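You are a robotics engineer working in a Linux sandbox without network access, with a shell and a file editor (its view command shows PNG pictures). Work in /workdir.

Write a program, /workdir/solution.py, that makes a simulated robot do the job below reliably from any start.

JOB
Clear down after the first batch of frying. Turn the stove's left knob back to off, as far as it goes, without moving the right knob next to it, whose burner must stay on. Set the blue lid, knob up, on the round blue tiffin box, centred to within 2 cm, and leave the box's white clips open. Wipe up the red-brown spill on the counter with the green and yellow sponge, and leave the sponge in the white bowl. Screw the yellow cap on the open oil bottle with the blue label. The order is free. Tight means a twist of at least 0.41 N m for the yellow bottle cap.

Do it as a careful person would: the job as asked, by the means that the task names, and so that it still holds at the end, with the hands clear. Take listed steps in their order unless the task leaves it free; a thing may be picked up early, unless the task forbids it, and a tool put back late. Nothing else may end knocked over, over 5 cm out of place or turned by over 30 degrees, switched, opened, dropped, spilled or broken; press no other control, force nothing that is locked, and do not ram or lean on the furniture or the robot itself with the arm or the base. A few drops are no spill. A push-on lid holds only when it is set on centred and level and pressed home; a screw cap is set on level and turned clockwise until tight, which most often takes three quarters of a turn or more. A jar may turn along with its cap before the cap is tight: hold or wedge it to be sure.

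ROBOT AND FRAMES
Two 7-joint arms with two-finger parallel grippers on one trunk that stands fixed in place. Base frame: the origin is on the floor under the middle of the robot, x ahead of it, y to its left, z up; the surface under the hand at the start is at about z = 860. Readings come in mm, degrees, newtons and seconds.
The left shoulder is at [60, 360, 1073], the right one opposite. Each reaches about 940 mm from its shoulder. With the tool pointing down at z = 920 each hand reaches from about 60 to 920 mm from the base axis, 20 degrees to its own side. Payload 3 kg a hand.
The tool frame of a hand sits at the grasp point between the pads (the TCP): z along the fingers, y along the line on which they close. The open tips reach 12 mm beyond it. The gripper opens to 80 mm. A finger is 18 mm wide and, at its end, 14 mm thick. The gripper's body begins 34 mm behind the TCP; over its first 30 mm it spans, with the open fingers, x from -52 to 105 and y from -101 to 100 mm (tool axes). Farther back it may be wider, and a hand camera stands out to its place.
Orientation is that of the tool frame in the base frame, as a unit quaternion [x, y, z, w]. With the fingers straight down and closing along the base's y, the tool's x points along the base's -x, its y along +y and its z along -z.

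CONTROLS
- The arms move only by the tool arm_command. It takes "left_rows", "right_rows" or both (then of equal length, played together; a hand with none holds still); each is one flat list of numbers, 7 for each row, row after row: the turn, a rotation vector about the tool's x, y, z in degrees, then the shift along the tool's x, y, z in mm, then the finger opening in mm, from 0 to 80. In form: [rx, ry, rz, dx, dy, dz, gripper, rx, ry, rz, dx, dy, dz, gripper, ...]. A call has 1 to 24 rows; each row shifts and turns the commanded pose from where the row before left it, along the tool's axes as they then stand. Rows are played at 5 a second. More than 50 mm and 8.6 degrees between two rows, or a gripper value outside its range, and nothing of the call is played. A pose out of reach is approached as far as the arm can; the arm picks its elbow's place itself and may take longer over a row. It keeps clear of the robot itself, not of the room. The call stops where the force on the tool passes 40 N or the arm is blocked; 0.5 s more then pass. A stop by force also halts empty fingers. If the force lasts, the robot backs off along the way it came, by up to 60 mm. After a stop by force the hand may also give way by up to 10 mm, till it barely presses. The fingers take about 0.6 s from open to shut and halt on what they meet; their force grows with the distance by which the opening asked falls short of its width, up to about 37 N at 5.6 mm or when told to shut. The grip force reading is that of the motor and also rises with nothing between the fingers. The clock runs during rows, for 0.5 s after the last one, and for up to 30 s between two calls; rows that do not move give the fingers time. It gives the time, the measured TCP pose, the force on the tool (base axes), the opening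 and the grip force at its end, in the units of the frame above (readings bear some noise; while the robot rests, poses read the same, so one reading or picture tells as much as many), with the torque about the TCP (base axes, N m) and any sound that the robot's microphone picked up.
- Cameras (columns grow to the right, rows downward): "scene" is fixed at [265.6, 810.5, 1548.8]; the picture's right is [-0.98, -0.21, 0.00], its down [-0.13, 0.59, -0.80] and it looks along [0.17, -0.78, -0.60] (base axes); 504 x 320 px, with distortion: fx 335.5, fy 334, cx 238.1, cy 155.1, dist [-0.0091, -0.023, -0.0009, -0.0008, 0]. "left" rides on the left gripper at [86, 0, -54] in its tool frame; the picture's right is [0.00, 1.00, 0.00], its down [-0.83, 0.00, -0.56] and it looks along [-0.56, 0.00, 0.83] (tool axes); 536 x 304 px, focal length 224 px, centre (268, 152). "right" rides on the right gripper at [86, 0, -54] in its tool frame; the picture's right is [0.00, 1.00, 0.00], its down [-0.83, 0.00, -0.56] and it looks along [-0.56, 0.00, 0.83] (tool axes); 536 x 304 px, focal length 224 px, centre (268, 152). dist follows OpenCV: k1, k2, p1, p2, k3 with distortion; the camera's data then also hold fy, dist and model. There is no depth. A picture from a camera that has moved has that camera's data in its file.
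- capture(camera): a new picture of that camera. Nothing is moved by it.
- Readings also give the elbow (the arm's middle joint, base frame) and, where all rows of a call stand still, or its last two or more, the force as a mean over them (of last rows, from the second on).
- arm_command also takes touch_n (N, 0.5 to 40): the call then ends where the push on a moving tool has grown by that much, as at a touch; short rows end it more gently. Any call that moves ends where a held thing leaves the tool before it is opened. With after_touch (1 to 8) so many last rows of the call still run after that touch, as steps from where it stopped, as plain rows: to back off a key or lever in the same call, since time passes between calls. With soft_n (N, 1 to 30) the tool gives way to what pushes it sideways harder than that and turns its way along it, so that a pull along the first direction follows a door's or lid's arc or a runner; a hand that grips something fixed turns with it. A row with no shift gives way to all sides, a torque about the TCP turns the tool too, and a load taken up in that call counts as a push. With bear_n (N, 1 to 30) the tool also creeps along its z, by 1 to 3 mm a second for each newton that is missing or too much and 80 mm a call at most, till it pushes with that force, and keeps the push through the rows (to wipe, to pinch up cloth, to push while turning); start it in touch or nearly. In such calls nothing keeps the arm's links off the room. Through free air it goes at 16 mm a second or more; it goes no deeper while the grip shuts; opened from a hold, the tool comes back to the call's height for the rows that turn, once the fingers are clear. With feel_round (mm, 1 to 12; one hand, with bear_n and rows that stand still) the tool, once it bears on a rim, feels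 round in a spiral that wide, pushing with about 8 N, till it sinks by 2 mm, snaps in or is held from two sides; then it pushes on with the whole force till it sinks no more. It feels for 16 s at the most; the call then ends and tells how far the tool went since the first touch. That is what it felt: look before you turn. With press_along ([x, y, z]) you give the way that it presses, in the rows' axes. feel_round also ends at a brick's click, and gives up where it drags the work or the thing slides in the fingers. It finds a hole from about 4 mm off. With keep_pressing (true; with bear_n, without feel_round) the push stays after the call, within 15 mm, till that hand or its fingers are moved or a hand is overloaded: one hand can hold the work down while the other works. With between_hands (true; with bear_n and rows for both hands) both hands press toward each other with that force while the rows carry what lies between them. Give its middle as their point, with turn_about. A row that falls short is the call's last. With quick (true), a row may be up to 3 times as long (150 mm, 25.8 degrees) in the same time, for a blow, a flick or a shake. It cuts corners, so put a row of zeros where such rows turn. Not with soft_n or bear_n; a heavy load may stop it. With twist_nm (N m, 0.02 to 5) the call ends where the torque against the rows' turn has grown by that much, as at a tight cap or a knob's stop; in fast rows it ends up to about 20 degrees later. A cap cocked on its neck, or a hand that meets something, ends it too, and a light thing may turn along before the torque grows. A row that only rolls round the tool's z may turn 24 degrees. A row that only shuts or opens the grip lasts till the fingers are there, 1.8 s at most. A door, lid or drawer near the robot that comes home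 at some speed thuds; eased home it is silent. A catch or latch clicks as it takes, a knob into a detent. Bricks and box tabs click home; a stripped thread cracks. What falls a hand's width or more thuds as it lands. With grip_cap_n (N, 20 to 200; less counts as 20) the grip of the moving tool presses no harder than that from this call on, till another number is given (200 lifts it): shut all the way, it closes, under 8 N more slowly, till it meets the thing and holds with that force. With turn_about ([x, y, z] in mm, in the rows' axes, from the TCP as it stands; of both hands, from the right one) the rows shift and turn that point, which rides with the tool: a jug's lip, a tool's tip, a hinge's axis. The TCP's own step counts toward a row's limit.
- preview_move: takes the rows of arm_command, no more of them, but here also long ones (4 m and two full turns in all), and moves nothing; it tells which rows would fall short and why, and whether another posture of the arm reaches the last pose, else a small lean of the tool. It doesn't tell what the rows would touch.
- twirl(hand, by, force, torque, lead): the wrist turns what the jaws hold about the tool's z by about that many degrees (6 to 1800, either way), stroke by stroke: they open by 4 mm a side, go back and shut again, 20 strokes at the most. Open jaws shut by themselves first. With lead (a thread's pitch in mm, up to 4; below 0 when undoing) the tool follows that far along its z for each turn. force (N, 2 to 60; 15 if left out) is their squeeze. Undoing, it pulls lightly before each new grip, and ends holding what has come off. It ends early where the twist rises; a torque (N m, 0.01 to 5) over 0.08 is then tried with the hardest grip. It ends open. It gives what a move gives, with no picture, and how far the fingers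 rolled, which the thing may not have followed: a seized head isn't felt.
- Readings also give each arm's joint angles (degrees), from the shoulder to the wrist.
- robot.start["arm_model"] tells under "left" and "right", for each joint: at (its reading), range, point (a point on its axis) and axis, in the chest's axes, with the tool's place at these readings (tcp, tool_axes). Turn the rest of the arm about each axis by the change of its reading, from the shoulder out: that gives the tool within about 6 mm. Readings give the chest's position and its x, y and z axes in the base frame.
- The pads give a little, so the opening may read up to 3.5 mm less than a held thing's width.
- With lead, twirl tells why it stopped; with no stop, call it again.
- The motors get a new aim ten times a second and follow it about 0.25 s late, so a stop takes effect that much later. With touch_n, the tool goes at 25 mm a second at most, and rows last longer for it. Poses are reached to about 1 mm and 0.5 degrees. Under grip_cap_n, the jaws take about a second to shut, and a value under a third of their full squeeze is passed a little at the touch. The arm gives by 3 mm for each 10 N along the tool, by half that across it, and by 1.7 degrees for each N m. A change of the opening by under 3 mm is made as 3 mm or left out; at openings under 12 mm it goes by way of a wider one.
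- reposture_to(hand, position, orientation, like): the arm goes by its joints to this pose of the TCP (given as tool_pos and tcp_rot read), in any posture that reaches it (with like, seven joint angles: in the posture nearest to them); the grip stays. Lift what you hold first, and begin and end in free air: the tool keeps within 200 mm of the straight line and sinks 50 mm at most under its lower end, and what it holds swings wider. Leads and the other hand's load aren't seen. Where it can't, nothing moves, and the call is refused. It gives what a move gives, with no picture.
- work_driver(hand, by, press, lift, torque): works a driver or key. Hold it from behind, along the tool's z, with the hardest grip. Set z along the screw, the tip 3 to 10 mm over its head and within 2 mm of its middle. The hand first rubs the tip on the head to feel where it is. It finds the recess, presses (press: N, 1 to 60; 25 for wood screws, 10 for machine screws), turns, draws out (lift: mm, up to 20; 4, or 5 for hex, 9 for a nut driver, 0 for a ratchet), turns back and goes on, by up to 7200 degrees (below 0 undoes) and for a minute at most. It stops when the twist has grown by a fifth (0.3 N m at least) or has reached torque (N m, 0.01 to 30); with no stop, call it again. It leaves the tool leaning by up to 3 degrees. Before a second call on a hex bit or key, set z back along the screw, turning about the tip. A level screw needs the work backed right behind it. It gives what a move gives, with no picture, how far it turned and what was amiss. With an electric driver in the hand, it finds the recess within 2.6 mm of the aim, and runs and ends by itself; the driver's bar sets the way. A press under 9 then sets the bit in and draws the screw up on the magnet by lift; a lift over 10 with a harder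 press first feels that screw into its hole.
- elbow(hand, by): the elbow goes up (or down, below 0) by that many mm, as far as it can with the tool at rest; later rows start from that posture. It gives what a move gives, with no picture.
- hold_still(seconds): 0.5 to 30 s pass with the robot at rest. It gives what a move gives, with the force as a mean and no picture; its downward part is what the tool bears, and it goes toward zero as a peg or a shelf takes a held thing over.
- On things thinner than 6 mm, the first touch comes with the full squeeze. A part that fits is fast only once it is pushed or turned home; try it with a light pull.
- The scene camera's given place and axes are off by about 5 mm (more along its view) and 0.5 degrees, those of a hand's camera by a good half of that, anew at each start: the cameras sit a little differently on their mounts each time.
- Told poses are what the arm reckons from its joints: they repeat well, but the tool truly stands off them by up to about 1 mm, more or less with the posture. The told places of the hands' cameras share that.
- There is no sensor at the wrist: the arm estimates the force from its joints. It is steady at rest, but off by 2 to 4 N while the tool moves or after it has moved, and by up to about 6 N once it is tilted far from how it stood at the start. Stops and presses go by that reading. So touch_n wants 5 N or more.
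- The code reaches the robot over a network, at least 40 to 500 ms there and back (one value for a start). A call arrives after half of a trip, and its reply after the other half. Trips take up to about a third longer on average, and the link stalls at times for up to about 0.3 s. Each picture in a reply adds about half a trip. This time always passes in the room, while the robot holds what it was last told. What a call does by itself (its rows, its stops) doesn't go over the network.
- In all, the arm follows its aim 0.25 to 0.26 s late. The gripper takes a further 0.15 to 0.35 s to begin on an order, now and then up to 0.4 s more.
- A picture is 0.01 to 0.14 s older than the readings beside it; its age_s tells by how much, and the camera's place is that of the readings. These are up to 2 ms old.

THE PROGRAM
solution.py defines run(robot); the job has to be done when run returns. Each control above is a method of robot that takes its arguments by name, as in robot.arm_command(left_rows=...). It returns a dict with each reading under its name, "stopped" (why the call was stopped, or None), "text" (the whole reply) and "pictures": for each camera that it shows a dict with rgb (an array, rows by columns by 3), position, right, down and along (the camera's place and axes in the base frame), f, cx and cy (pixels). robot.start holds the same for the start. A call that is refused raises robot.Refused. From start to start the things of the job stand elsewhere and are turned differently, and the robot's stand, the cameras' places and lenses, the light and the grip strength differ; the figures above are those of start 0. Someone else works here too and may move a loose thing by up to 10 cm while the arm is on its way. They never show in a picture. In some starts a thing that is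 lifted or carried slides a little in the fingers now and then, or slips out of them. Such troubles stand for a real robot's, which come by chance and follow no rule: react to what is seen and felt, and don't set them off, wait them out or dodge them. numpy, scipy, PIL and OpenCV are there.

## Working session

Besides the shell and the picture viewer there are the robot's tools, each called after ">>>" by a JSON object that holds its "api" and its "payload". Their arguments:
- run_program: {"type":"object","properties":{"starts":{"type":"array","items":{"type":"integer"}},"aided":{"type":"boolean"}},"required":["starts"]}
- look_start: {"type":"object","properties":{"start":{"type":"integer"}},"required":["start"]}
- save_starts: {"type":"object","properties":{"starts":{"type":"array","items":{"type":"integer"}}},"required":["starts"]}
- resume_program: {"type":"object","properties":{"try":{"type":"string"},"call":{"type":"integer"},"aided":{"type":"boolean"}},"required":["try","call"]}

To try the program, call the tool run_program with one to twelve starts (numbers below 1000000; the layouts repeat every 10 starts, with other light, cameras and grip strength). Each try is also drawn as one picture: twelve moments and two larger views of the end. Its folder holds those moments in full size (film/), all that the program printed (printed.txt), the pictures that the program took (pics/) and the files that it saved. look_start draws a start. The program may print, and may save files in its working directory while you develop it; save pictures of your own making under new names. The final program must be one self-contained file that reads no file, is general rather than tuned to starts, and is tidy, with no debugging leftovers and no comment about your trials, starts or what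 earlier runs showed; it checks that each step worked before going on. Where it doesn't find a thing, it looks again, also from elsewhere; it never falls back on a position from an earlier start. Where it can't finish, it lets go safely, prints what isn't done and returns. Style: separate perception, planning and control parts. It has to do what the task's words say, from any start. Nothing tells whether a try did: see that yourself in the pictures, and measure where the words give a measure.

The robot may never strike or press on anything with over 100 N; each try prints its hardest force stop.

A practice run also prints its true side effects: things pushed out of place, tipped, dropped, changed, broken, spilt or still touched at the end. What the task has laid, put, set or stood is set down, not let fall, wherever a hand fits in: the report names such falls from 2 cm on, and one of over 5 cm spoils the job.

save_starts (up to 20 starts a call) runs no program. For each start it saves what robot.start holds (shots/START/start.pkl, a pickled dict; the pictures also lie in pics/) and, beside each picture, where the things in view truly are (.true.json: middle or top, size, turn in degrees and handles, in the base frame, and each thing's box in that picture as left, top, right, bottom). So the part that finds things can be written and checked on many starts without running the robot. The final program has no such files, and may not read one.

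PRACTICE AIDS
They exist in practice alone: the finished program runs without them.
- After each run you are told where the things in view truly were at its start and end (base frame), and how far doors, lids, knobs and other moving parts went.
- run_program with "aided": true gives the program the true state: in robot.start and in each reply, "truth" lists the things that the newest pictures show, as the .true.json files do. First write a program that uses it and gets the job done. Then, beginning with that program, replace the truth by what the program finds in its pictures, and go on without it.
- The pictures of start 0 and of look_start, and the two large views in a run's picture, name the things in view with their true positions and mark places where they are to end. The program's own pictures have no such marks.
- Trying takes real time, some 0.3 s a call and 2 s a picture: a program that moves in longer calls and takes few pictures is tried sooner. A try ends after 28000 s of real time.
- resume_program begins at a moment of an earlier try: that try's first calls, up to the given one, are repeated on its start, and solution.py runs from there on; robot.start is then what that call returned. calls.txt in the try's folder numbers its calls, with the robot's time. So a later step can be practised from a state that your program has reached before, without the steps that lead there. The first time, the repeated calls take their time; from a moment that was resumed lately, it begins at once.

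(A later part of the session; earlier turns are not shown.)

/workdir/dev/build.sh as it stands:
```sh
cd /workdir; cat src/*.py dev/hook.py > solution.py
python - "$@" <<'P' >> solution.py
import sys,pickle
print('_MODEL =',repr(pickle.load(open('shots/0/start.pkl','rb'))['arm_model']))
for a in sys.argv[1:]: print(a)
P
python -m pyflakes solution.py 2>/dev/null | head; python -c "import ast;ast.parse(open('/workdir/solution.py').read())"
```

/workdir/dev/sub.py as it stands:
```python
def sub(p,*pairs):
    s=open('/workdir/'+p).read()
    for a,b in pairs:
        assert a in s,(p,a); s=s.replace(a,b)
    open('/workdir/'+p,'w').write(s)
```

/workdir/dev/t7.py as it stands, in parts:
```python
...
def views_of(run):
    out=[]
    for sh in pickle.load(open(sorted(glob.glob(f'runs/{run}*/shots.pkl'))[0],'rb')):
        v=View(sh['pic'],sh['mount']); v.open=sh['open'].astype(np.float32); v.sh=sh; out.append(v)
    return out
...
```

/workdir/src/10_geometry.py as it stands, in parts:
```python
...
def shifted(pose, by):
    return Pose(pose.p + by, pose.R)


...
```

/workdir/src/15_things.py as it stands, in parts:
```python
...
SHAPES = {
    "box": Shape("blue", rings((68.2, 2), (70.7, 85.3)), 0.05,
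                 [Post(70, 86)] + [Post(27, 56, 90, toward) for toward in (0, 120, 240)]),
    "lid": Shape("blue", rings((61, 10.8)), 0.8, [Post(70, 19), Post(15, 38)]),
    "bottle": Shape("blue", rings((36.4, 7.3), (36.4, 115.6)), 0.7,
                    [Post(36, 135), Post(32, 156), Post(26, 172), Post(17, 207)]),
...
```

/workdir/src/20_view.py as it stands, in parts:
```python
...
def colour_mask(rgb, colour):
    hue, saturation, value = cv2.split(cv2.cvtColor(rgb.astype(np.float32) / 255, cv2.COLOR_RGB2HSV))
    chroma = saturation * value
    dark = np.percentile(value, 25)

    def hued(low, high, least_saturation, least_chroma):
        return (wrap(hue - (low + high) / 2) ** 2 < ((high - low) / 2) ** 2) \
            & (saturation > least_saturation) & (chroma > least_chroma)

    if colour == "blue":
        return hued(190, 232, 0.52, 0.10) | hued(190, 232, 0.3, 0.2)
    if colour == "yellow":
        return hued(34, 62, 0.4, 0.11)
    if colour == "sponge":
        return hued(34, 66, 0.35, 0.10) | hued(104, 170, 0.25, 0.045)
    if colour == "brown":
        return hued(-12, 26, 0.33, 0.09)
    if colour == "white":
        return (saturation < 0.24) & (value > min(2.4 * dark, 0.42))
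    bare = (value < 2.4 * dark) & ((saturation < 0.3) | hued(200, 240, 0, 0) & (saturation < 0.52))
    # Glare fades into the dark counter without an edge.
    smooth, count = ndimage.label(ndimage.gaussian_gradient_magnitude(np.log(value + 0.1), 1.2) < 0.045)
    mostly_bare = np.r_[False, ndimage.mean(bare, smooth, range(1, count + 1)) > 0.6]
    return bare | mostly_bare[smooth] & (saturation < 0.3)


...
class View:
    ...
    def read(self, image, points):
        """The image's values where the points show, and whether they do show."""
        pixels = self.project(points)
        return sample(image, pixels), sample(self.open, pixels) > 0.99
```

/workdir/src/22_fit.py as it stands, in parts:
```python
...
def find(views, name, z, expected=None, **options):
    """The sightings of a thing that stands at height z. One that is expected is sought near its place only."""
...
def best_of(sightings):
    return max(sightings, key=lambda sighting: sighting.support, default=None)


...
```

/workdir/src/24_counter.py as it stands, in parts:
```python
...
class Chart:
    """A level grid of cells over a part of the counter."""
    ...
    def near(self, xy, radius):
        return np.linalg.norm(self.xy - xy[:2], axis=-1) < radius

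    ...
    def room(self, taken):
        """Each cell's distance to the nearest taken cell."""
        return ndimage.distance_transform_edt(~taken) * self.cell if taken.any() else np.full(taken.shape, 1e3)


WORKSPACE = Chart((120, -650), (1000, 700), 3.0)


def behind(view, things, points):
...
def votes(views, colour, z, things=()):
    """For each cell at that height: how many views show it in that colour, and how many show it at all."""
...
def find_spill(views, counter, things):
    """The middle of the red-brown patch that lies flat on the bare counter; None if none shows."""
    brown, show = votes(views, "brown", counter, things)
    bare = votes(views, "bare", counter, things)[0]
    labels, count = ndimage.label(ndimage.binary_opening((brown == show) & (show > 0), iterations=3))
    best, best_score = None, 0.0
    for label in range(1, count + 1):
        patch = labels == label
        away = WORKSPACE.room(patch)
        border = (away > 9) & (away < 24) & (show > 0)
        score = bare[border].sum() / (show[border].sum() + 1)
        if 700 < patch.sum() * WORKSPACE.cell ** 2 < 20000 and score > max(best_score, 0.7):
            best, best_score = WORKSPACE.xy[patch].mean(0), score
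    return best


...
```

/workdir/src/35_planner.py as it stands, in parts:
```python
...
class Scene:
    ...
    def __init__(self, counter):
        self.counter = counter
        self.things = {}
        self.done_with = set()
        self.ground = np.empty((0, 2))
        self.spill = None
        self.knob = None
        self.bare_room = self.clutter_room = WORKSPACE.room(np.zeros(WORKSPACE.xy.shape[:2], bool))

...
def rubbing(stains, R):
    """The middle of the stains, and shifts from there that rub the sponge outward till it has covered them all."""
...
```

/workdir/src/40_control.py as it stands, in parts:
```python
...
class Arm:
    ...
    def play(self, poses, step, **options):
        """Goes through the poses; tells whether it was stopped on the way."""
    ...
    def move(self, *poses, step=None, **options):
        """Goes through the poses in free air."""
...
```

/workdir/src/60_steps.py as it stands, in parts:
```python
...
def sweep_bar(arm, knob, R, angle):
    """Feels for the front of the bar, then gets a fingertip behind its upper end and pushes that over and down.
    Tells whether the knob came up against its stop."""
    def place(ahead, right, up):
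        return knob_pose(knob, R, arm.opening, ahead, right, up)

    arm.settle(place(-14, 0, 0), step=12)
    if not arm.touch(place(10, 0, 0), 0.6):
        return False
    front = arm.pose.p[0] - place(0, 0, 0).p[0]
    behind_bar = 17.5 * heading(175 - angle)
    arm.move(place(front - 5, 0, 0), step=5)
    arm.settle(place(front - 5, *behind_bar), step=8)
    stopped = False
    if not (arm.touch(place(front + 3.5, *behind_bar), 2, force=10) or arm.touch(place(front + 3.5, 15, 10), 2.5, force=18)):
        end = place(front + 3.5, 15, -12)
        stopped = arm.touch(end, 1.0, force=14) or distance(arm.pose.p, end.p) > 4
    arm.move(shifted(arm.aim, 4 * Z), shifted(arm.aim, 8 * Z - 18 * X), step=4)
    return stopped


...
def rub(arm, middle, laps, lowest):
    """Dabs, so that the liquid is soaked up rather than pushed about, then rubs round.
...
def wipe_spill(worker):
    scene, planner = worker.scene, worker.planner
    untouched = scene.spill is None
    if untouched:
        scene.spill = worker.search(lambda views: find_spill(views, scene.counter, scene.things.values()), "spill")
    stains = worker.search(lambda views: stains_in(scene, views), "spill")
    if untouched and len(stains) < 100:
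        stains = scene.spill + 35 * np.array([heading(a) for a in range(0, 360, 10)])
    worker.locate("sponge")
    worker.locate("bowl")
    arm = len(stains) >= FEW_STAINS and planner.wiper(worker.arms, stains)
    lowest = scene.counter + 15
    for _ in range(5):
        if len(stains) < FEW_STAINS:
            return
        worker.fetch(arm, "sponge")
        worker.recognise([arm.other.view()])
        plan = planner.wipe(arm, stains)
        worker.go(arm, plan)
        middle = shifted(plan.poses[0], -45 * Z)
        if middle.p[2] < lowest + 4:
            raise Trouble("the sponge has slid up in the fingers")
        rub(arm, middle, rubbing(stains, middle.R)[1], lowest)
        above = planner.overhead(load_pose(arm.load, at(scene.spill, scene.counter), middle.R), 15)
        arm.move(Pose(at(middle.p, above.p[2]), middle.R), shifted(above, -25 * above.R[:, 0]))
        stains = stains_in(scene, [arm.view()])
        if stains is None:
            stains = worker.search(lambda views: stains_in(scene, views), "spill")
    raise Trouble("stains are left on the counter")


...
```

View /workdir/runs/023_start8/film.png

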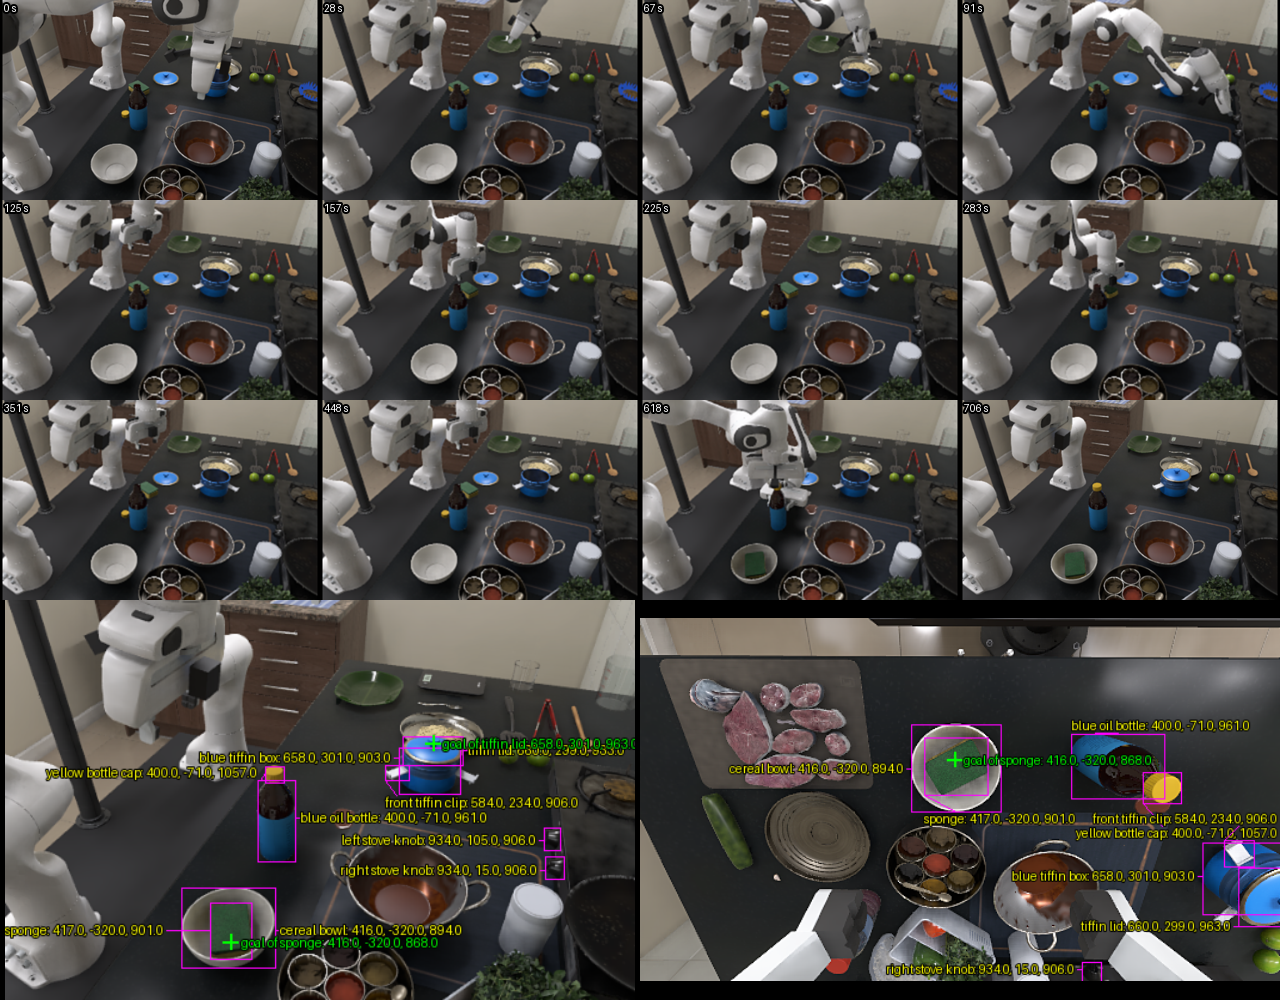

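```bash
cd /workdir; cat dev/t7.py dev/t15.py dev/t14.py dev/lib.py dev/data.py; python dev/t7.py 023_start8 22 23
```

```text
exec(open('/workdir/dev/data.py').read())
def views_of(run):
    out=[]
    for sh in pickle.load(open(sorted(glob.glob(f'runs/{run}*/shots.pkl'))[0],'rb')):
        v=View(sh['pic'],sh['mount']); v.open=sh['open'].astype(np.float32); v.sh=sh; out.append(v)
    return out
if __name__=='__main__':
    V=views_of(sys.argv[1]); ims=[]
    for i in map(int,sys.argv[2:]):
        v=V[i]; F=[best_of(find([v],n,860.)) for n in SHAPES]
        im=draw(v,[f.thing for f in F if f]); cv2.putText(im,str(i),(3,14),0,0.5,(255,255,0),1); ims.append(im)
    montage(ims,3)
__name__='x'; exec(open('/workdir/dev/t7.py').read())
ims=[]
for a in sys.argv[1:]:
    run,i,x,y=a.split(':'); v=views_of(run)[int(i)]
    things=[t for n in SHAPES if (t:=truth_thing(n,v.sh['truth'])) and n!='sponge']
    st,sh=find_stains(v,np.array([float(x),float(y)]),860.,things)
    im=draw(v,[],s=2); raw=im.copy()
    for u in v.project(np.c_[st,np.full(len(st),860.)]): cv2.circle(im,tuple(map(int,2*u+.5)),1,(0,255,255),-1)
    c=(2*v.project(np.array([float(x),float(y),860.]))).astype(int); P=lambda m:np.pad(m,((200,200),(200,200),(0,0)))[c[1]:c[1]+400,c[0]:c[0]+400]
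    ims+=[P(raw),P(im)]; print(a,len(st),sh)
montage(ims,4)
# first-survey recognition over all runs
__name__='x'; exec(open('/workdir/dev/t7.py').read())
for run in sorted(sum((glob.glob(f'runs/{p}*') for p in sys.argv[1:]),[])):
    if not glob.glob(run+'/shots.pkl'): continue
    V=views_of(run[5:]); o=[]; t0=time.time()
    for n in SHAPES:
        tr=next((t for v in V[:20] if (t:=truth_thing(n,v.sh['truth']))),None)
        F=[best_of(find([v],n,860.)) for v in V[:2]]
        o.append(n+' '+'/'.join('-' if not f else '%.2f'%f.support+('' if not tr or distance(f.thing.p,tr.p)<15 else '!BAD') for f in F))
    print(run[5:],' | '.join(o),'%.1fs'%(time.time()-t0))
import pickle,glob,json,time,sys
for f in sorted(glob.glob('/workdir/src/*.py')): exec(compile(open(f).read(),f,'exec'))
def load_start(s): return pickle.load(open(f'/workdir/shots/{s}/start.pkl','rb'))
np.set_printoptions(suppress=True,precision=1,linewidth=200)
exec(open('/workdir/dev/lib.py').read())
NAMES={'lid':'tiffin lid','box':'blue tiffin box','bottle':'blue oil bottle','cap':'yellow bottle cap','sponge':'sponge','bowl':'cereal bowl'}
def truth_thing(name,truth):
    for t in truth or []:
        if t['name']==NAMES[name] and 'centre' in t:
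            c=np.array(t['centre'])
            if name=='sponge':
                k=np.array(t['corners'])[:,:2]; e,f=k[1]-k[0],k[2]-k[1]
                return Thing(name,at(c,c[2]-16),bearing(e if np.linalg.norm(e)>np.linalg.norm(f) else f))
            return Thing(name,at(c,t['foot_top_z'][0]),0.)
def fingers(pose,gap):
    one=np.array([[x,gap/2+y,z] for x in(-10,10) for y,z in((0,13),(15,13),(0,-12),(30,-34),(5,-34))])
    return [c@pose.R.T+pose.p for c in (one,one*[1,-1,1])]
def shot_view(sh,mount=np.zeros(6)):
    st,h=sh['state'],sh['cam']; pose=Pose(np.array(st[h+'_tool_pos']),Rotation.from_quat(st[h+'_tcp_rot']).as_matrix())
    return View(sh['pic'],mount,fingers(pose,st[h+'_finger_gap']))
def draw(view,things,col=(255,0,255),s=1):
    im=cv2.resize((255*(view.rgb/255.)**.75).astype(np.uint8),None,fx=s,fy=s,interpolation=cv2.INTER_CUBIC)
    e=cv2.resize(view.open,None,fx=s,fy=s); im[(e<.5)&ndimage.binary_dilation(e>.5)]=(255,0,0)
    for t in things:
        for u in view.project(set_out(outline(view,t),t)): 
            u=((u+.5)*s-.5).round().astype(int)
            if 0<=u[0]<im.shape[1] and 0<=u[1]<im.shape[0]: im[u[1]:u[1]+2,u[0]:u[0]+2]=col
    return im
def montage(ims,cols,out='dev/a.png'):
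    ims=list(ims)
    while len(ims)%cols: ims.append(ims[0]*0)
    cv2.imwrite(out,np.vstack([np.hstack(ims[i:i+cols]) for i in range(0,len(ims),cols)])[:,:,::-1])
```

View /workdir/dev/a.png

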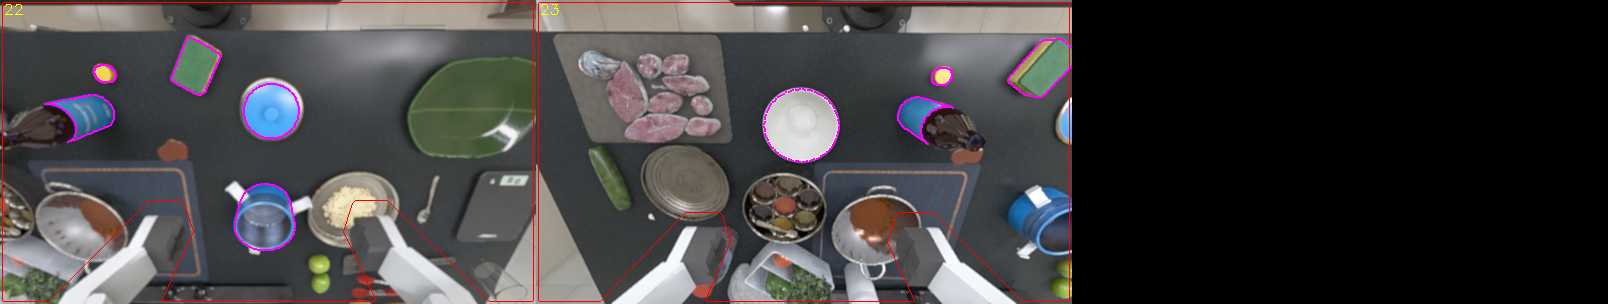

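```bash
cd /workdir; ls runs | tr '\n' ' '; cat > dev/t16.py <<'E'
__name__='x'; exec(open('/workdir/dev/t7.py').read())
for run in sorted(sum((glob.glob(f'runs/{p}*') for p in sys.argv[1:]),[])):
    if not glob.glob(run+'/shots.pkl'): continue
    V=views_of(run[5:])[:2]; things=[]
    for n in SHAPES:
        f=best_of(find(V,n,860.))
        if f: things.append(f.thing)
    brown,show=votes(V,'brown',860.,things); bare=votes(V,'bare',860.,things)[0]
    labels,count=ndimage.label(ndimage.binary_opening((brown==show)&(show>0),iterations=3))
    print(run[5:])
    for l in range(1,count+1):
        patch=labels==l; away=WORKSPACE.room(patch); border=(away>9)&(away<24)&(show>0)
        score=bare[border].sum()/(show[border].sum()+1); area=patch.sum()*9
        if area<500 or score<0.45: continue
        xy=WORKSPACE.xy[patch]; cols=[]
        for v in V:
            P=np.c_[xy,np.full(len(xy),860.)]; sh=v.read(v.open,P)[1]
            if sh.sum()>10:
                c=np.median(np.stack([v.read(v.rgb[...,k].astype(float),P)[0][sh] for k in range(3)],1),0)
                cols.append(np.round(cv2.cvtColor((c/255).astype(np.float32)[None,None],cv2.COLOR_RGB2HSV)[0,0].astype(float),2).tolist())
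        print('   ',xy.mean(0),'area',area,'score %.2f'%score,'two %.2f'%(show[patch]>1).mean(),'sd',np.sqrt(np.linalg.eigvalsh(np.cov(xy.T))),cols)
E
python dev/t16.py 017 018 019 021 023
```

```text
002_start7 003_start0 004_start0 005_start2 006_start6 007_start6 008_start4 009_start0 010_start0 011_start2 012_start2 013_start2 014_start2 015_start2 017_start3 018_start0 018_start1 018_start12 018_start6 019_start1 019_start2 019_start4 019_start6 020_start2 021_start1 021_start14 021_start2 021_start5 021_start7 022_start1 023_start4 023_start5 023_start6 023_start7 023_start8 023_start9 017_start3
    [504.4  82.2] area 3159 score 0.99 two 1.00 sd [13.2 19.4] [[13.78, 0.66, 0.49], [13.42, 0.6, 0.48]]
    [ 614.4 -419.6] area 1908 score 0.63 two 0.00 sd [12.  13.1] [[10.3, 0.36, 0.27]]
    [965.1 614.5] area 2538 score 0.97 two 0.00 sd [10.8 22.1] [[1.17, 0.68, 0.49]]
    [ 970.2 -627. ] area 2088 score 0.98 two 0.00 sd [ 9.9 17.1] [[4.41, 0.7, 0.65]]
018_start0
    [501.1 -20. ] area 3159 score 1.00 two 0.10 sd [13.5 19.2] [[12.81, 0.61, 0.37], [15.4, 0.45, 0.29]]
    [ 654.5 -479.1] area 2916 score 0.56 two 0.00 sd [14.8 15.8] [[7.97, 0.59, 0.46]]
    [941.  516.8] area 1602 score 0.90 two 0.71 sd [ 7.9 16.8] [[0.71, 0.75, 0.48], [359.36, 0.67, 0.38]]
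    [972.3 607.8] area 1998 score 0.82 two 0.00 sd [ 9.6 18.1] [[0.92, 0.73, 0.43]]
018_start1
    [495.5  32.2] area 2763 score 0.97 two 1.00 sd [11.7 19.2] [[13.97, 0.68, 0.49], [14.57, 0.58, 0.5]]
    [ 600.1 -469.5] area 2223 score 0.72 two 0.00 sd [12.4 14.3] [[16.48, 0.37, 0.3]]
    [ 640.4 -419.4] area 2853 score 0.50 two 0.00 sd [14.3 16.1] [[10.99, 0.62, 0.53]]
    [958.7 573.3] area 3879 score 0.89 two 0.02 sd [16.4 20.7] [[2.52, 0.72, 0.52]]
018_start12
    [501.8  83.4] area 2979 score 1.00 two 0.00 sd [13.2 18.5] [[13.58, 0.61, 0.42], [19.01, 0.37, 0.26]]
    [966.1 609.2] area 2259 score 0.96 two 0.00 sd [10.8 23.7] [[359.91, 0.69, 0.49]]
    [ 970.8 -622.6] area 1584 score 0.95 two 0.00 sd [ 7.2 18.1] [[5.26, 0.68, 0.53]]
018_start6
    [504.1  85.8] area 2286 score 0.93 two 1.00 sd [11.  16.9] [[13.78, 0.62, 0.38], [13.97, 0.53, 0.4]]
    [942.4 607.5] area 1098 score 0.87 two 0.00 sd [ 7.  12.7] [[1.12, 0.74, 0.44]]
    [ 971.9 -622.5] area 1728 score 0.99 two 0.00 sd [ 8.2 17.2] [[3.97, 0.67, 0.53]]
    [989.3 604.1] area 639 score 0.74 two 0.00 sd [6.  8.7] [[1.33, 0.72, 0.47]]
019_start1
    [495.9  31.7] area 2727 score 0.96 two 1.00 sd [11.7 19.1] [[14.1, 0.68, 0.49], [14.43, 0.58, 0.5]]
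    [ 600.9 -469.5] area 2250 score 0.67 two 0.00 sd [12.4 14.6] [[16.05, 0.37, 0.3]]
    [ 641.2 -420.8] area 2772 score 0.51 two 0.00 sd [14.2 16. ] [[10.84, 0.62, 0.53]]
    [958.8 573.4] area 3771 score 0.90 two 0.01 sd [16.1 20.6] [[2.74, 0.72, 0.52]]
019_start2
    [504.4  68. ] area 2844 score 0.90 two 0.09 sd [12.4 19.5] [[13.9, 0.6, 0.39], [8.52, 0.26, 0.17]]
    [ 973.9 -620.4] area 1179 score 0.92 two 0.00 sd [ 6.5 14.9] [[6.17, 0.69, 0.59]]
019_start4
    [502.2 -22.1] area 2196 score 0.94 two 0.97 sd [11.3 15.8] [[12.8, 0.57, 0.42], [11.62, 0.52, 0.35]]
    [ 651.9 -476.5] area 2835 score 0.63 two 0.00 sd [14.7 15.4] [[7.23, 0.57, 0.45]]
    [ 701.4 -253.6] area 7092 score 0.46 two 1.00 sd [16.3 35.5] [[15.63, 0.6, 0.4], [17.92, 0.7, 0.33]]
    [941.6 521.6] area 1629 score 0.96 two 0.64 sd [ 8.4 16.2] [[359.68, 0.72, 0.59], [358.31, 0.66, 0.45]]
    [971.8 615.4] area 1935 score 0.92 two 0.00 sd [ 9.3 18.3] [[359.4, 0.7, 0.5]]
019_start6
    [504.4  85.7] area 2277 score 0.94 two 1.00 sd [10.9 17.1] [[13.98, 0.62, 0.38], [14.05, 0.54, 0.4]]
    [ 972.6 -622.9] area 1692 score 0.99 two 0.00 sd [ 8.2 17. ] [[3.78, 0.66, 0.52]]
    [990. 607.] area 603 score 0.85 two 0.00 sd [5.5 8.9] [[359.23, 0.72, 0.47]]
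021_start1
    [495.7  32.8] area 2772 score 0.96 two 1.00 sd [12.  19.1] [[14.03, 0.68, 0.49], [14.47, 0.58, 0.5]]
    [ 600.  -469.8] area 2277 score 0.70 two 0.00 sd [12.6 14.5] [[15.81, 0.37, 0.3]]
    [ 640.6 -420.1] area 2754 score 0.52 two 0.00 sd [14. 16.] [[10.82, 0.62, 0.53]]
    [958.5 573.9] area 3672 score 0.89 two 0.00 sd [15.8 20.4] [[3.11, 0.72, 0.52]]
021_start14
    [498.4 -18.5] area 2637 score 0.99 two 1.00 sd [12.3 17.3] [[13.41, 0.65, 0.32], [13.18, 0.57, 0.36]]
    [ 651.7 -472.9] area 3069 score 0.50 two 0.00 sd [15.2 16.1] [[9.69, 0.61, 0.45]]
    [972.3 612.2] area 2169 score 0.84 two 0.00 sd [10.2 17.9] [[1.44, 0.76, 0.38]]
021_start2
    [504.4  68. ] area 2844 score 0.90 two 0.09 sd [12.4 19.5] [[13.9, 0.6, 0.39], [8.52, 0.26, 0.17]]
    [ 973.9 -620.4] area 1179 score 0.92 two 0.00 sd [ 6.5 14.9] [[6.17, 0.69, 0.59]]
021_start5
    [502.3  27.1] area 2475 score 1.00 two 1.00 sd [11.4 17.7] [[13.67, 0.58, 0.34], [13.21, 0.57, 0.39]]
    [ 652.3 -423.2] area 2745 score 0.59 two 0.00 sd [14.1 15.9] [[8.41, 0.59, 0.46]]
    [945.8 566. ] area 2106 score 0.86 two 0.00 sd [10.3 16.6] [[359.13, 0.71, 0.45]]
    [990. 553.] area 603 score 0.74 two 0.24 sd [5.5 8.9] [[358.42, 0.69, 0.49], [0.08, 0.67, 0.48]]
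021_start7
    [506.9  84.1] area 2646 score 1.00 two 1.00 sd [11.9 18.1] [[12.85, 0.6, 0.42], [13.62, 0.56, 0.4]]
    [951.  611.1] area 1485 score 0.77 two 0.00 sd [ 8.1 14.8] [[359.56, 0.72, 0.52]]
    [ 970.4 -618.3] area 1872 score 0.99 two 0.00 sd [ 8.4 18.2] [[5.08, 0.69, 0.61]]
023_start4
    [501.6 -23.5] area 2250 score 0.96 two 1.00 sd [11.5 15.8] [[13.03, 0.57, 0.42], [11.35, 0.51, 0.35]]
    [ 651.2 -477.1] area 2754 score 0.66 two 0.00 sd [14.5 15.2] [[7.23, 0.57, 0.45]]
    [ 702.5 -253.7] area 7047 score 0.46 two 1.00 sd [16.1 35.4] [[15.51, 0.6, 0.4], [17.81, 0.69, 0.33]]
    [941.8 522.6] area 1692 score 0.93 two 0.49 sd [ 8.9 15.7] [[359.77, 0.72, 0.59], [358.08, 0.64, 0.43]]
    [971.3 615.4] area 2637 score 0.99 two 0.00 sd [12.3 19.3] [[359.34, 0.69, 0.49]]
023_start5
    [503.2  28.1] area 2538 score 0.99 two 1.00 sd [11.9 17.4] [[13.78, 0.58, 0.34], [13.03, 0.56, 0.38]]
    [ 651.8 -422.7] area 2844 score 0.63 two 0.00 sd [14.3 16. ] [[8.79, 0.59, 0.46]]
    [945.5 565. ] area 2097 score 0.84 two 0.00 sd [10.4 16.3] [[359.07, 0.7, 0.44]]
    [990. 553.] area 729 score 0.75 two 0.19 sd [ 5.6 10.5] [[358.73, 0.69, 0.48], [359.77, 0.63, 0.48]]
023_start6
    [504.1  85.8] area 2286 score 0.93 two 1.00 sd [11.  16.9] [[13.78, 0.62, 0.38], [13.97, 0.54, 0.4]]
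    [942.4 607.5] area 1098 score 0.87 two 0.00 sd [ 7.  12.7] [[1.12, 0.74, 0.44]]
    [ 972.  -622.6] area 1719 score 0.99 two 0.00 sd [ 8.2 17.2] [[3.29, 0.67, 0.52]]
    [989.3 604.1] area 639 score 0.74 two 0.00 sd [6.  8.7] [[1.33, 0.72, 0.47]]
023_start7
    [506.9  84.1] area 2646 score 1.00 two 1.00 sd [11.9 18.1] [[12.85, 0.6, 0.42], [13.62, 0.56, 0.4]]
    [951.  611.1] area 1485 score 0.77 two 0.00 sd [ 8.1 14.8] [[359.56, 0.72, 0.52]]
    [ 970.4 -618.3] area 1872 score 0.99 two 0.00 sd [ 8.4 18.2] [[5.08, 0.69, 0.61]]
023_start8
    [499.1  82.3] area 3240 score 0.98 two 0.26 sd [14.1 18.6] [[14.12, 0.63, 0.41], [20.63, 0.44, 0.31]]
    [ 611.2 -403.3] area 621 score 0.52 two 0.00 sd [6.3 7.9] [[12.46, 0.34, 0.27]]
    [962.6 608.9] area 3312 score 0.96 two 0.00 sd [13.  25.1] [[1.05, 0.71, 0.44]]
    [ 981.6 -622.8] area 1638 score 0.99 two 0.00 sd [10.  13.3] [[5.37, 0.71, 0.63]]
023_start9
    [499.5  79.8] area 2997 score 1.00 two 0.00 sd [12.9 18.8] [[13.76, 0.59, 0.37], [10.32, 0.22, 0.17]]
    [943.6 604.9] area 1458 score 0.80 two 0.00 sd [ 8.  14.9] [[0.09, 0.71, 0.46]]
    [ 968.9 -616.2] area 2133 score 0.98 two 0.00 sd [ 9.  19.4] [[4.44, 0.67, 0.55]]
    [989.6 600.8] area 756 score 0.70 two 0.00 sd [ 5.9 10.4] [[0.35, 0.7, 0.5]]
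```

```bash
cd /workdir; grep -nE "go left|go right|TROUBLE|=====|note sponge|bear_n" runs/023_start8/log.txt | awk -F: '$1>130' | cut -c1-150 | grep -vE "merit 28 \[(330|580|520|420|370)" | head -120; grep -rl "laid on the spill" runs/*/*.txt | head
```

```text
132:   note sponge [307.7, 163.2, 861.3] -30 err [1.7, -1.8, 1.3]
136:   note sponge [306.6, 163.7, 861.3] -30 err [0.6, -1.3, 1.3]
139:   note sponge [305.7, 163.9, 861.3] -30 err [-0.3, -1.1, 1.3]
145:   go left merit 28 [352.4, 168.2, 888.6] yaw -30 tilt 12 [31, -13, 1, 155, 1, 50, 2]
152:   go left merit 28 [351.3, 169.1, 885.3] yaw -30 tilt 0 [33, -38, 0, 146, 0, 72, 3]
156:   note sponge [351.8, 167.9, 861.3] -30 err [-0.2, -0.1, 1.3]
159:   note sponge [351.6, 167.8, 861.3] -30 err [-0.4, -0.2, 1.3]
162:   note sponge [351.6, 167.2, 861.3] -31 err [-0.4, -0.8, 1.3]
169:TROUBLE the left hand has no clear way there
172:   go left merit 28 [351.8, 168.5, 887.3] yaw -30 tilt 0 [31, -19, 2, 164, 1, 35, 2]
182:===== wipe up the spill after call 101 mounts [[-0.27, 0.64, -3.35, -0.08, 0.07, 0.05], [-3.14, -3.49, -0.19, 0.05, -0.14, -0.08]] counter 861.3
191:   note sponge [351.6, 168.3, 861.3] -30 err [0.6, -0.7, 1.3]
258:   go left merit 26 [520.0, 20.0, 1201.3] yaw 40 tilt 12 [32, 3, 0, 94, 11, 85, 71]
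308:TROUBLE the spill is not to be seen
315:===== wipe up the spill after call 135 mounts [[-0.27, 0.64, -3.35, -0.08, 0.07, 0.05], [-3.14, -3.49, -0.19, 0.05, -0.14, -0.08]] counter 861.3
324:   note sponge [351.7, 168.4, 861.3] -30 err [0.7, -0.6, 1.3]
328:   go left merit 28 [351.7, 168.4, 885.3] yaw -30 tilt 0 [33, -38, 0, 145, 0, 72, 3]
331:   note sponge [351.6, 168.1, 861.3] -30 err [0.6, -0.9, 1.3]
334:   note sponge [351.6, 168.1, 861.3] -30 err [0.6, -0.9, 1.3]
337:   note sponge [351.0, 167.8, 861.3] 149 err [-0.0, -1.2, 1.3]
344:TROUBLE the left hand has no clear way there
347:   go left merit 28 [351.3, 168.8, 886.7] yaw -30 tilt 0 [31, -19, 1, 164, 0, 35, 3]
357:===== wipe up the spill after call 157 mounts [[-0.27, 0.64, -3.35, -0.08, 0.07, 0.05], [-3.14, -3.49, -0.19, 0.05, -0.14, -0.08]] counter 861.3
366:   note sponge [351.4, 168.9, 861.3] -30 err [0.4, -0.1, 1.3]
433:   go left merit 26 [520.0, 20.0, 1201.3] yaw 40 tilt 12 [32, 3, 0, 94, 11, 85, 71]
483:TROUBLE the spill is not to be seen
490:===== wipe up the spill after call 191 mounts [[-0.27, 0.64, -3.35, -0.08, 0.07, 0.05], [-3.14, -3.49, -0.19, 0.05, -0.14, -0.08]] counter 861.3
499:   note sponge [351.3, 168.6, 861.3] -30 err [0.3, -0.4, 1.3]
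503:   go left merit 28 [351.3, 168.6, 885.3] yaw -30 tilt 0 [33, -38, 0, 145, 0, 72, 3]
506:   note sponge [351.1, 168.4, 861.3] -30 err [0.1, -0.6, 1.3]
509:   note sponge [350.8, 168.5, 861.3] -30 err [-0.2, -0.5, 1.3]
512:   note sponge [350.7, 168.4, 861.3] 150 err [-0.3, -0.6, 1.3]
519:TROUBLE the left hand has no clear way there
522:   go left merit 28 [351.2, 168.8, 886.5] yaw -30 tilt 0 [31, -19, 1, 164, 0, 35, 3]
532:===== wipe up the spill after call 213 mounts [[-0.27, 0.64, -3.35, -0.08, 0.07, 0.05], [-3.14, -3.49, -0.19, 0.05, -0.14, -0.08]] counter 861.3
541:   note sponge [352.2, 167.6, 861.3] -30 err [0.2, -0.4, 1.3]
608:   go left merit 26 [520.0, 20.0, 1201.3] yaw 40 tilt 12 [32, 3, 0, 94, 11, 85, 71]
658:TROUBLE the spill is not to be seen
665:===== wipe up the spill after call 247 mounts [[-0.27, 0.64, -3.35, -0.08, 0.07, 0.05], [-3.14, -3.49, -0.19, 0.05, -0.14, -0.08]] counter 861.3
674:   note sponge [353.3, 169.5, 861.3] -29 err [1.3, 1.5, 1.3]
678:   go left merit 28 [353.3, 169.5, 885.3] yaw -29 tilt 0 [33, -37, 0, 145, 0, 72, 3]
681:   note sponge [352.3, 167.5, 861.3] -30 err [0.3, -0.5, 1.3]
685:   note sponge [351.8, 167.9, 861.3] -30 err [-0.2, -0.1, 1.3]
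688:   note sponge [351.5, 167.5, 861.3] -30 err [-0.5, -0.5, 1.3]
696:TROUBLE the left hand has no clear way there
699:   go left merit 28 [351.1, 168.9, 886.1] yaw -29 tilt 0 [31, -19, 1, 164, 1, 35, 3]
709:===== leave the sponge in the bowl after call 271 mounts [[-0.27, 0.64, -3.35, -0.08, 0.07, 0.05], [-3.14, -3.49, -0.19, 0.05, -0.14, -0.08]] coun
718:   note sponge [353.7, 169.9, 861.3] 151 err [1.7, 0.9, 1.3]
721:   go left merit 28 [353.7, 169.9, 885.3] yaw -29 tilt 0 [32, -37, 0, 145, 0, 72, 3]
724:   note sponge [352.3, 168.0, 861.3] -29 err [0.3, -1.0, 1.3]
728:   note sponge [352.2, 167.8, 861.3] -29 err [0.2, -1.2, 1.3]
731:   note sponge [352.4, 168.3, 861.3] 152 err [0.4, -0.7, 1.3]
737:   go left merit 21 [351.3, 126.8, 885.6] yaw -30 tilt 0 [36, -15, 1, 160, 0, 34, 8]
747:   go right merit 21 [351.3, 127.1, 885.3] yaw 150 tilt 0 [108, 2, -50, 108, 1, 70, -92]
750:   note sponge [352.1, 128.6, 861.3] -30 err [1.1, 1.6, 1.3]
753:   note sponge [351.7, 128.2, 861.3] -30 err [0.7, 1.2, 1.3]
757:   note sponge [351.8, 128.2, 861.3] -30 err [0.8, 1.2, 1.3]
763:   go right merit 24 [417.1, -319.4, 904.8] yaw 120 tilt 0 [52, -39, -46, 156, -33, 57, -87]
776:===== screw the cap on the oil bottle after call 315 mounts [[-0.27, 0.64, -3.35, -0.08, 0.07, 0.05], [-3.14, -3.49, -0.19, 0.05, -0.14, -0.08]] c
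787:   go right merit 8 [320.6, -31.1, 875.8] yaw 110 tilt 0 [51, -24, 0, 135, 0, 68, -58]
803:   go right merit 28 [400.0, -330.0, 1166.3] yaw 110 tilt 0 [2, -39, 1, 141, 1, 78, -106]
805:   go left merit 28 [400.6, -65.5, 964.9] yaw 90 tilt 85 [24, -27, 0, 150, 99, 66, 56]
817:   go right merit 28 [400.6, -70.0, 1078.6] yaw 110 tilt 0 [64, -20, -21, 132, -8, 67, -63]
823:345 t618 arm_c r n4 {'bear_n': 10, 'feel_round': 6} [400.1, -71.1, 1069.6] gap 32.2 21.6 F [-1.0, -0.0, 1.0] q [45, -17, -5, 138, 0, 58, -69] the 
830:===== set the lid on the box after call 351 mounts [[-0.27, 0.64, -3.35, -0.08, 0.07, 0.05], [-3.14, -3.49, -0.19, 0.05, -0.14, -0.08]] counter 86
842:   go left merit 28 [658.1, 301.3, 1126.3] yaw 0 tilt 10 [5, 14, 0, 89, 0, 85, 5]
846:   go left merit 28 [402.3, 316.7, 893.3] yaw 0 tilt 0 [7, -38, 0, 146, 0, 72, 7]
861:   go left merit 28 [659.7, 300.0, 975.4] yaw 0 tilt 0 [5, 8, 0, 105, 0, 66, 5]
```

```bash
cd /workdir; python - <<'E'
exec(open('/workdir/dev/sub.py').read())
sub('src/20_view.py',("return hued(-12, 26, 0.33, 0.09)","return hued(6, 26, 0.33, 0.09)"))
sub('src/24_counter.py',
('''WORKSPACE = Chart((120, -650), (1000, 700), 3.0)
''','''WORKSPACE = Chart((120, -650), (1000, 700), 3.0)
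REACH = 920.0
'''),
('''    """The middle of the red-brown patch that lies flat on the bare counter; None if none shows."""''',
 '''    """The middle of the red-brown patch that lies flat on the bare counter, within reach; None if none shows."""'''),
('''    labels, count = ndimage.label(ndimage.binary_opening((brown == show) & (show > 0), iterations=3))
''','''    flat = (brown == show) & (show > 0) & WORKSPACE.near(np.zeros(2), REACH)
    labels, count = ndimage.label(ndimage.binary_opening(flat, iterations=3))
'''),
("score > max(best_score, 0.7)","score > max(best_score, 0.78)"))
sub('src/35_planner.py',("        self.spill = None\n","        self.spill, self.rubbed = None, False\n"))
sub('src/60_steps.py',
('''    untouched = scene.spill is None
    if untouched:
''','''    if not scene.rubbed:
'''),
("    if untouched and len(stains) < 100:","    if not scene.rubbed and len(stains) < 100:"),
('''        rub(arm, middle, rubbing(stains, middle.R)[1], lowest)
''','''        scene.rubbed = True
        rub(arm, middle, rubbing(stains, middle.R)[1], lowest)
'''),
("    arm.move(shifted(arm.aim, 4 * Z), shifted(arm.aim, 8 * Z - 18 * X), step=4)","    arm.play([shifted(arm.aim, 7 * Z), shifted(arm.aim, 11 * Z - 18 * X)], 4)"))
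E
python dev/t16.py 017 018 019 021 023 | cut -c1-130
```

```text
017_start3
    [503.9  82.3] area 3096 score 0.99 two 1.00 sd [12.9 19.4] [[13.87, 0.66, 0.49], [13.48, 0.6, 0.48]]
    [ 614.4 -419.6] area 1908 score 0.63 two 0.00 sd [12.  13.1] [[10.3, 0.36, 0.27]]
018_start0
    [500.9 -19.6] area 3060 score 0.99 two 0.09 sd [13.2 18.9] [[12.89, 0.61, 0.37], [15.9, 0.44, 0.29]]
    [ 654.5 -479.1] area 2916 score 0.56 two 0.00 sd [14.8 15.8] [[7.97, 0.59, 0.46]]
018_start1
    [495.3  32.6] area 2727 score 0.96 two 1.00 sd [11.8 18.9] [[13.98, 0.68, 0.49], [14.59, 0.58, 0.5]]
    [ 600.1 -469.5] area 2223 score 0.72 two 0.00 sd [12.4 14.3] [[16.48, 0.37, 0.3]]
    [ 640.4 -419.4] area 2853 score 0.50 two 0.00 sd [14.3 16.1] [[10.99, 0.62, 0.53]]
018_start12
    [501.5  83. ] area 2934 score 1.00 two 0.00 sd [13.1 18.3] [[13.64, 0.61, 0.42], [17.93, 0.39, 0.26]]
018_start6
    [504.3  85.4] area 2223 score 0.93 two 1.00 sd [11.  16.6] [[13.8, 0.62, 0.38], [13.99, 0.53, 0.4]]
019_start1
    [495.9  31.7] area 2727 score 0.96 two 1.00 sd [11.7 19.1] [[14.1, 0.68, 0.49], [14.43, 0.58, 0.5]]
    [ 600.9 -469.5] area 2250 score 0.67 two 0.00 sd [12.4 14.6] [[16.05, 0.37, 0.3]]
    [ 641.2 -420.8] area 2772 score 0.51 two 0.00 sd [14.2 16. ] [[10.84, 0.62, 0.53]]
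019_start2
    [504.2  68.1] area 2817 score 0.90 two 0.10 sd [12.3 19.5] [[13.93, 0.6, 0.39], [7.53, 0.25, 0.17]]
019_start4
    [501.9 -23.4] area 2052 score 0.93 two 1.00 sd [10.9 15.3] [[12.92, 0.57, 0.42], [11.64, 0.52, 0.35]]
    [ 651.9 -476.5] area 2835 score 0.63 two 0.00 sd [14.7 15.4] [[7.23, 0.57, 0.45]]
    [ 700.7 -253.2] area 6930 score 0.46 two 1.00 sd [15.8 35.6] [[15.62, 0.6, 0.4], [17.97, 0.7, 0.33]]
019_start6
    [504.4  85.7] area 2277 score 0.94 two 1.00 sd [10.9 17.1] [[13.98, 0.62, 0.38], [14.05, 0.54, 0.4]]
021_start1
    [495.6  32.8] area 2763 score 0.96 two 1.00 sd [11.9 19.1] [[14.03, 0.68, 0.49], [14.48, 0.58, 0.5]]
    [ 600.  -469.8] area 2277 score 0.70 two 0.00 sd [12.6 14.5] [[15.81, 0.37, 0.3]]
    [ 640.6 -420.1] area 2754 score 0.52 two 0.00 sd [14. 16.] [[10.82, 0.62, 0.53]]
021_start14
    [497.9 -18.5] area 2583 score 0.99 two 1.00 sd [12.1 17.4] [[13.42, 0.65, 0.32], [13.19, 0.57, 0.36]]
    [ 651.7 -472.9] area 3069 score 0.50 two 0.00 sd [15.2 16.1] [[9.69, 0.61, 0.45]]
021_start2
    [504.2  68.1] area 2817 score 0.90 two 0.10 sd [12.3 19.5] [[13.93, 0.6, 0.39], [7.53, 0.25, 0.17]]
021_start5
    [502.2  27.1] area 2403 score 0.99 two 1.00 sd [11.5 17.2] [[13.72, 0.58, 0.34], [13.26, 0.57, 0.39]]
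    [ 652.3 -423.2] area 2745 score 0.59 two 0.00 sd [14.1 15.9] [[8.41, 0.59, 0.46]]
021_start7
    [506.9  83.8] area 2529 score 1.00 two 1.00 sd [11.6 17.9] [[12.89, 0.6, 0.42], [13.64, 0.56, 0.4]]
023_start4
    [502.  -26.4] area 1890 score 0.91 two 1.00 sd [11.4 13.6] [[12.93, 0.57, 0.42], [11.66, 0.52, 0.35]]
    [ 651.2 -477.1] area 2754 score 0.66 two 0.00 sd [14.5 15.2] [[7.23, 0.57, 0.45]]
    [ 702.2 -253.6] area 7002 score 0.46 two 1.00 sd [16.1 35.5] [[15.5, 0.6, 0.4], [17.83, 0.69, 0.33]]
023_start5
    [503.   28.4] area 2475 score 0.99 two 1.00 sd [11.9 17. ] [[13.85, 0.58, 0.34], [13.03, 0.56, 0.38]]
    [ 651.8 -422.7] area 2844 score 0.63 two 0.00 sd [14.3 16. ] [[8.79, 0.59, 0.46]]
023_start6
    [504.3  85.4] area 2223 score 0.93 two 1.00 sd [11.  16.6] [[13.8, 0.62, 0.38], [14.01, 0.54, 0.4]]
023_start7
    [506.9  83.8] area 2529 score 1.00 two 1.00 sd [11.6 17.9] [[12.89, 0.6, 0.42], [13.64, 0.56, 0.4]]
023_start8
    [499.   82.3] area 3231 score 0.97 two 0.26 sd [14.1 18.6] [[14.12, 0.63, 0.41], [21.02, 0.43, 0.31]]
    [ 611.2 -403.3] area 621 score 0.52 two 0.00 sd [6.3 7.9] [[12.46, 0.34, 0.27]]
023_start9
    [499.3  79.9] area 2970 score 1.00 two 0.00 sd [12.8 18.9] [[13.75, 0.59, 0.37], [10.29, 0.22, 0.17]]
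```

```bash
cd /workdir; bash dev/build.sh
```

```text
(no output)
```

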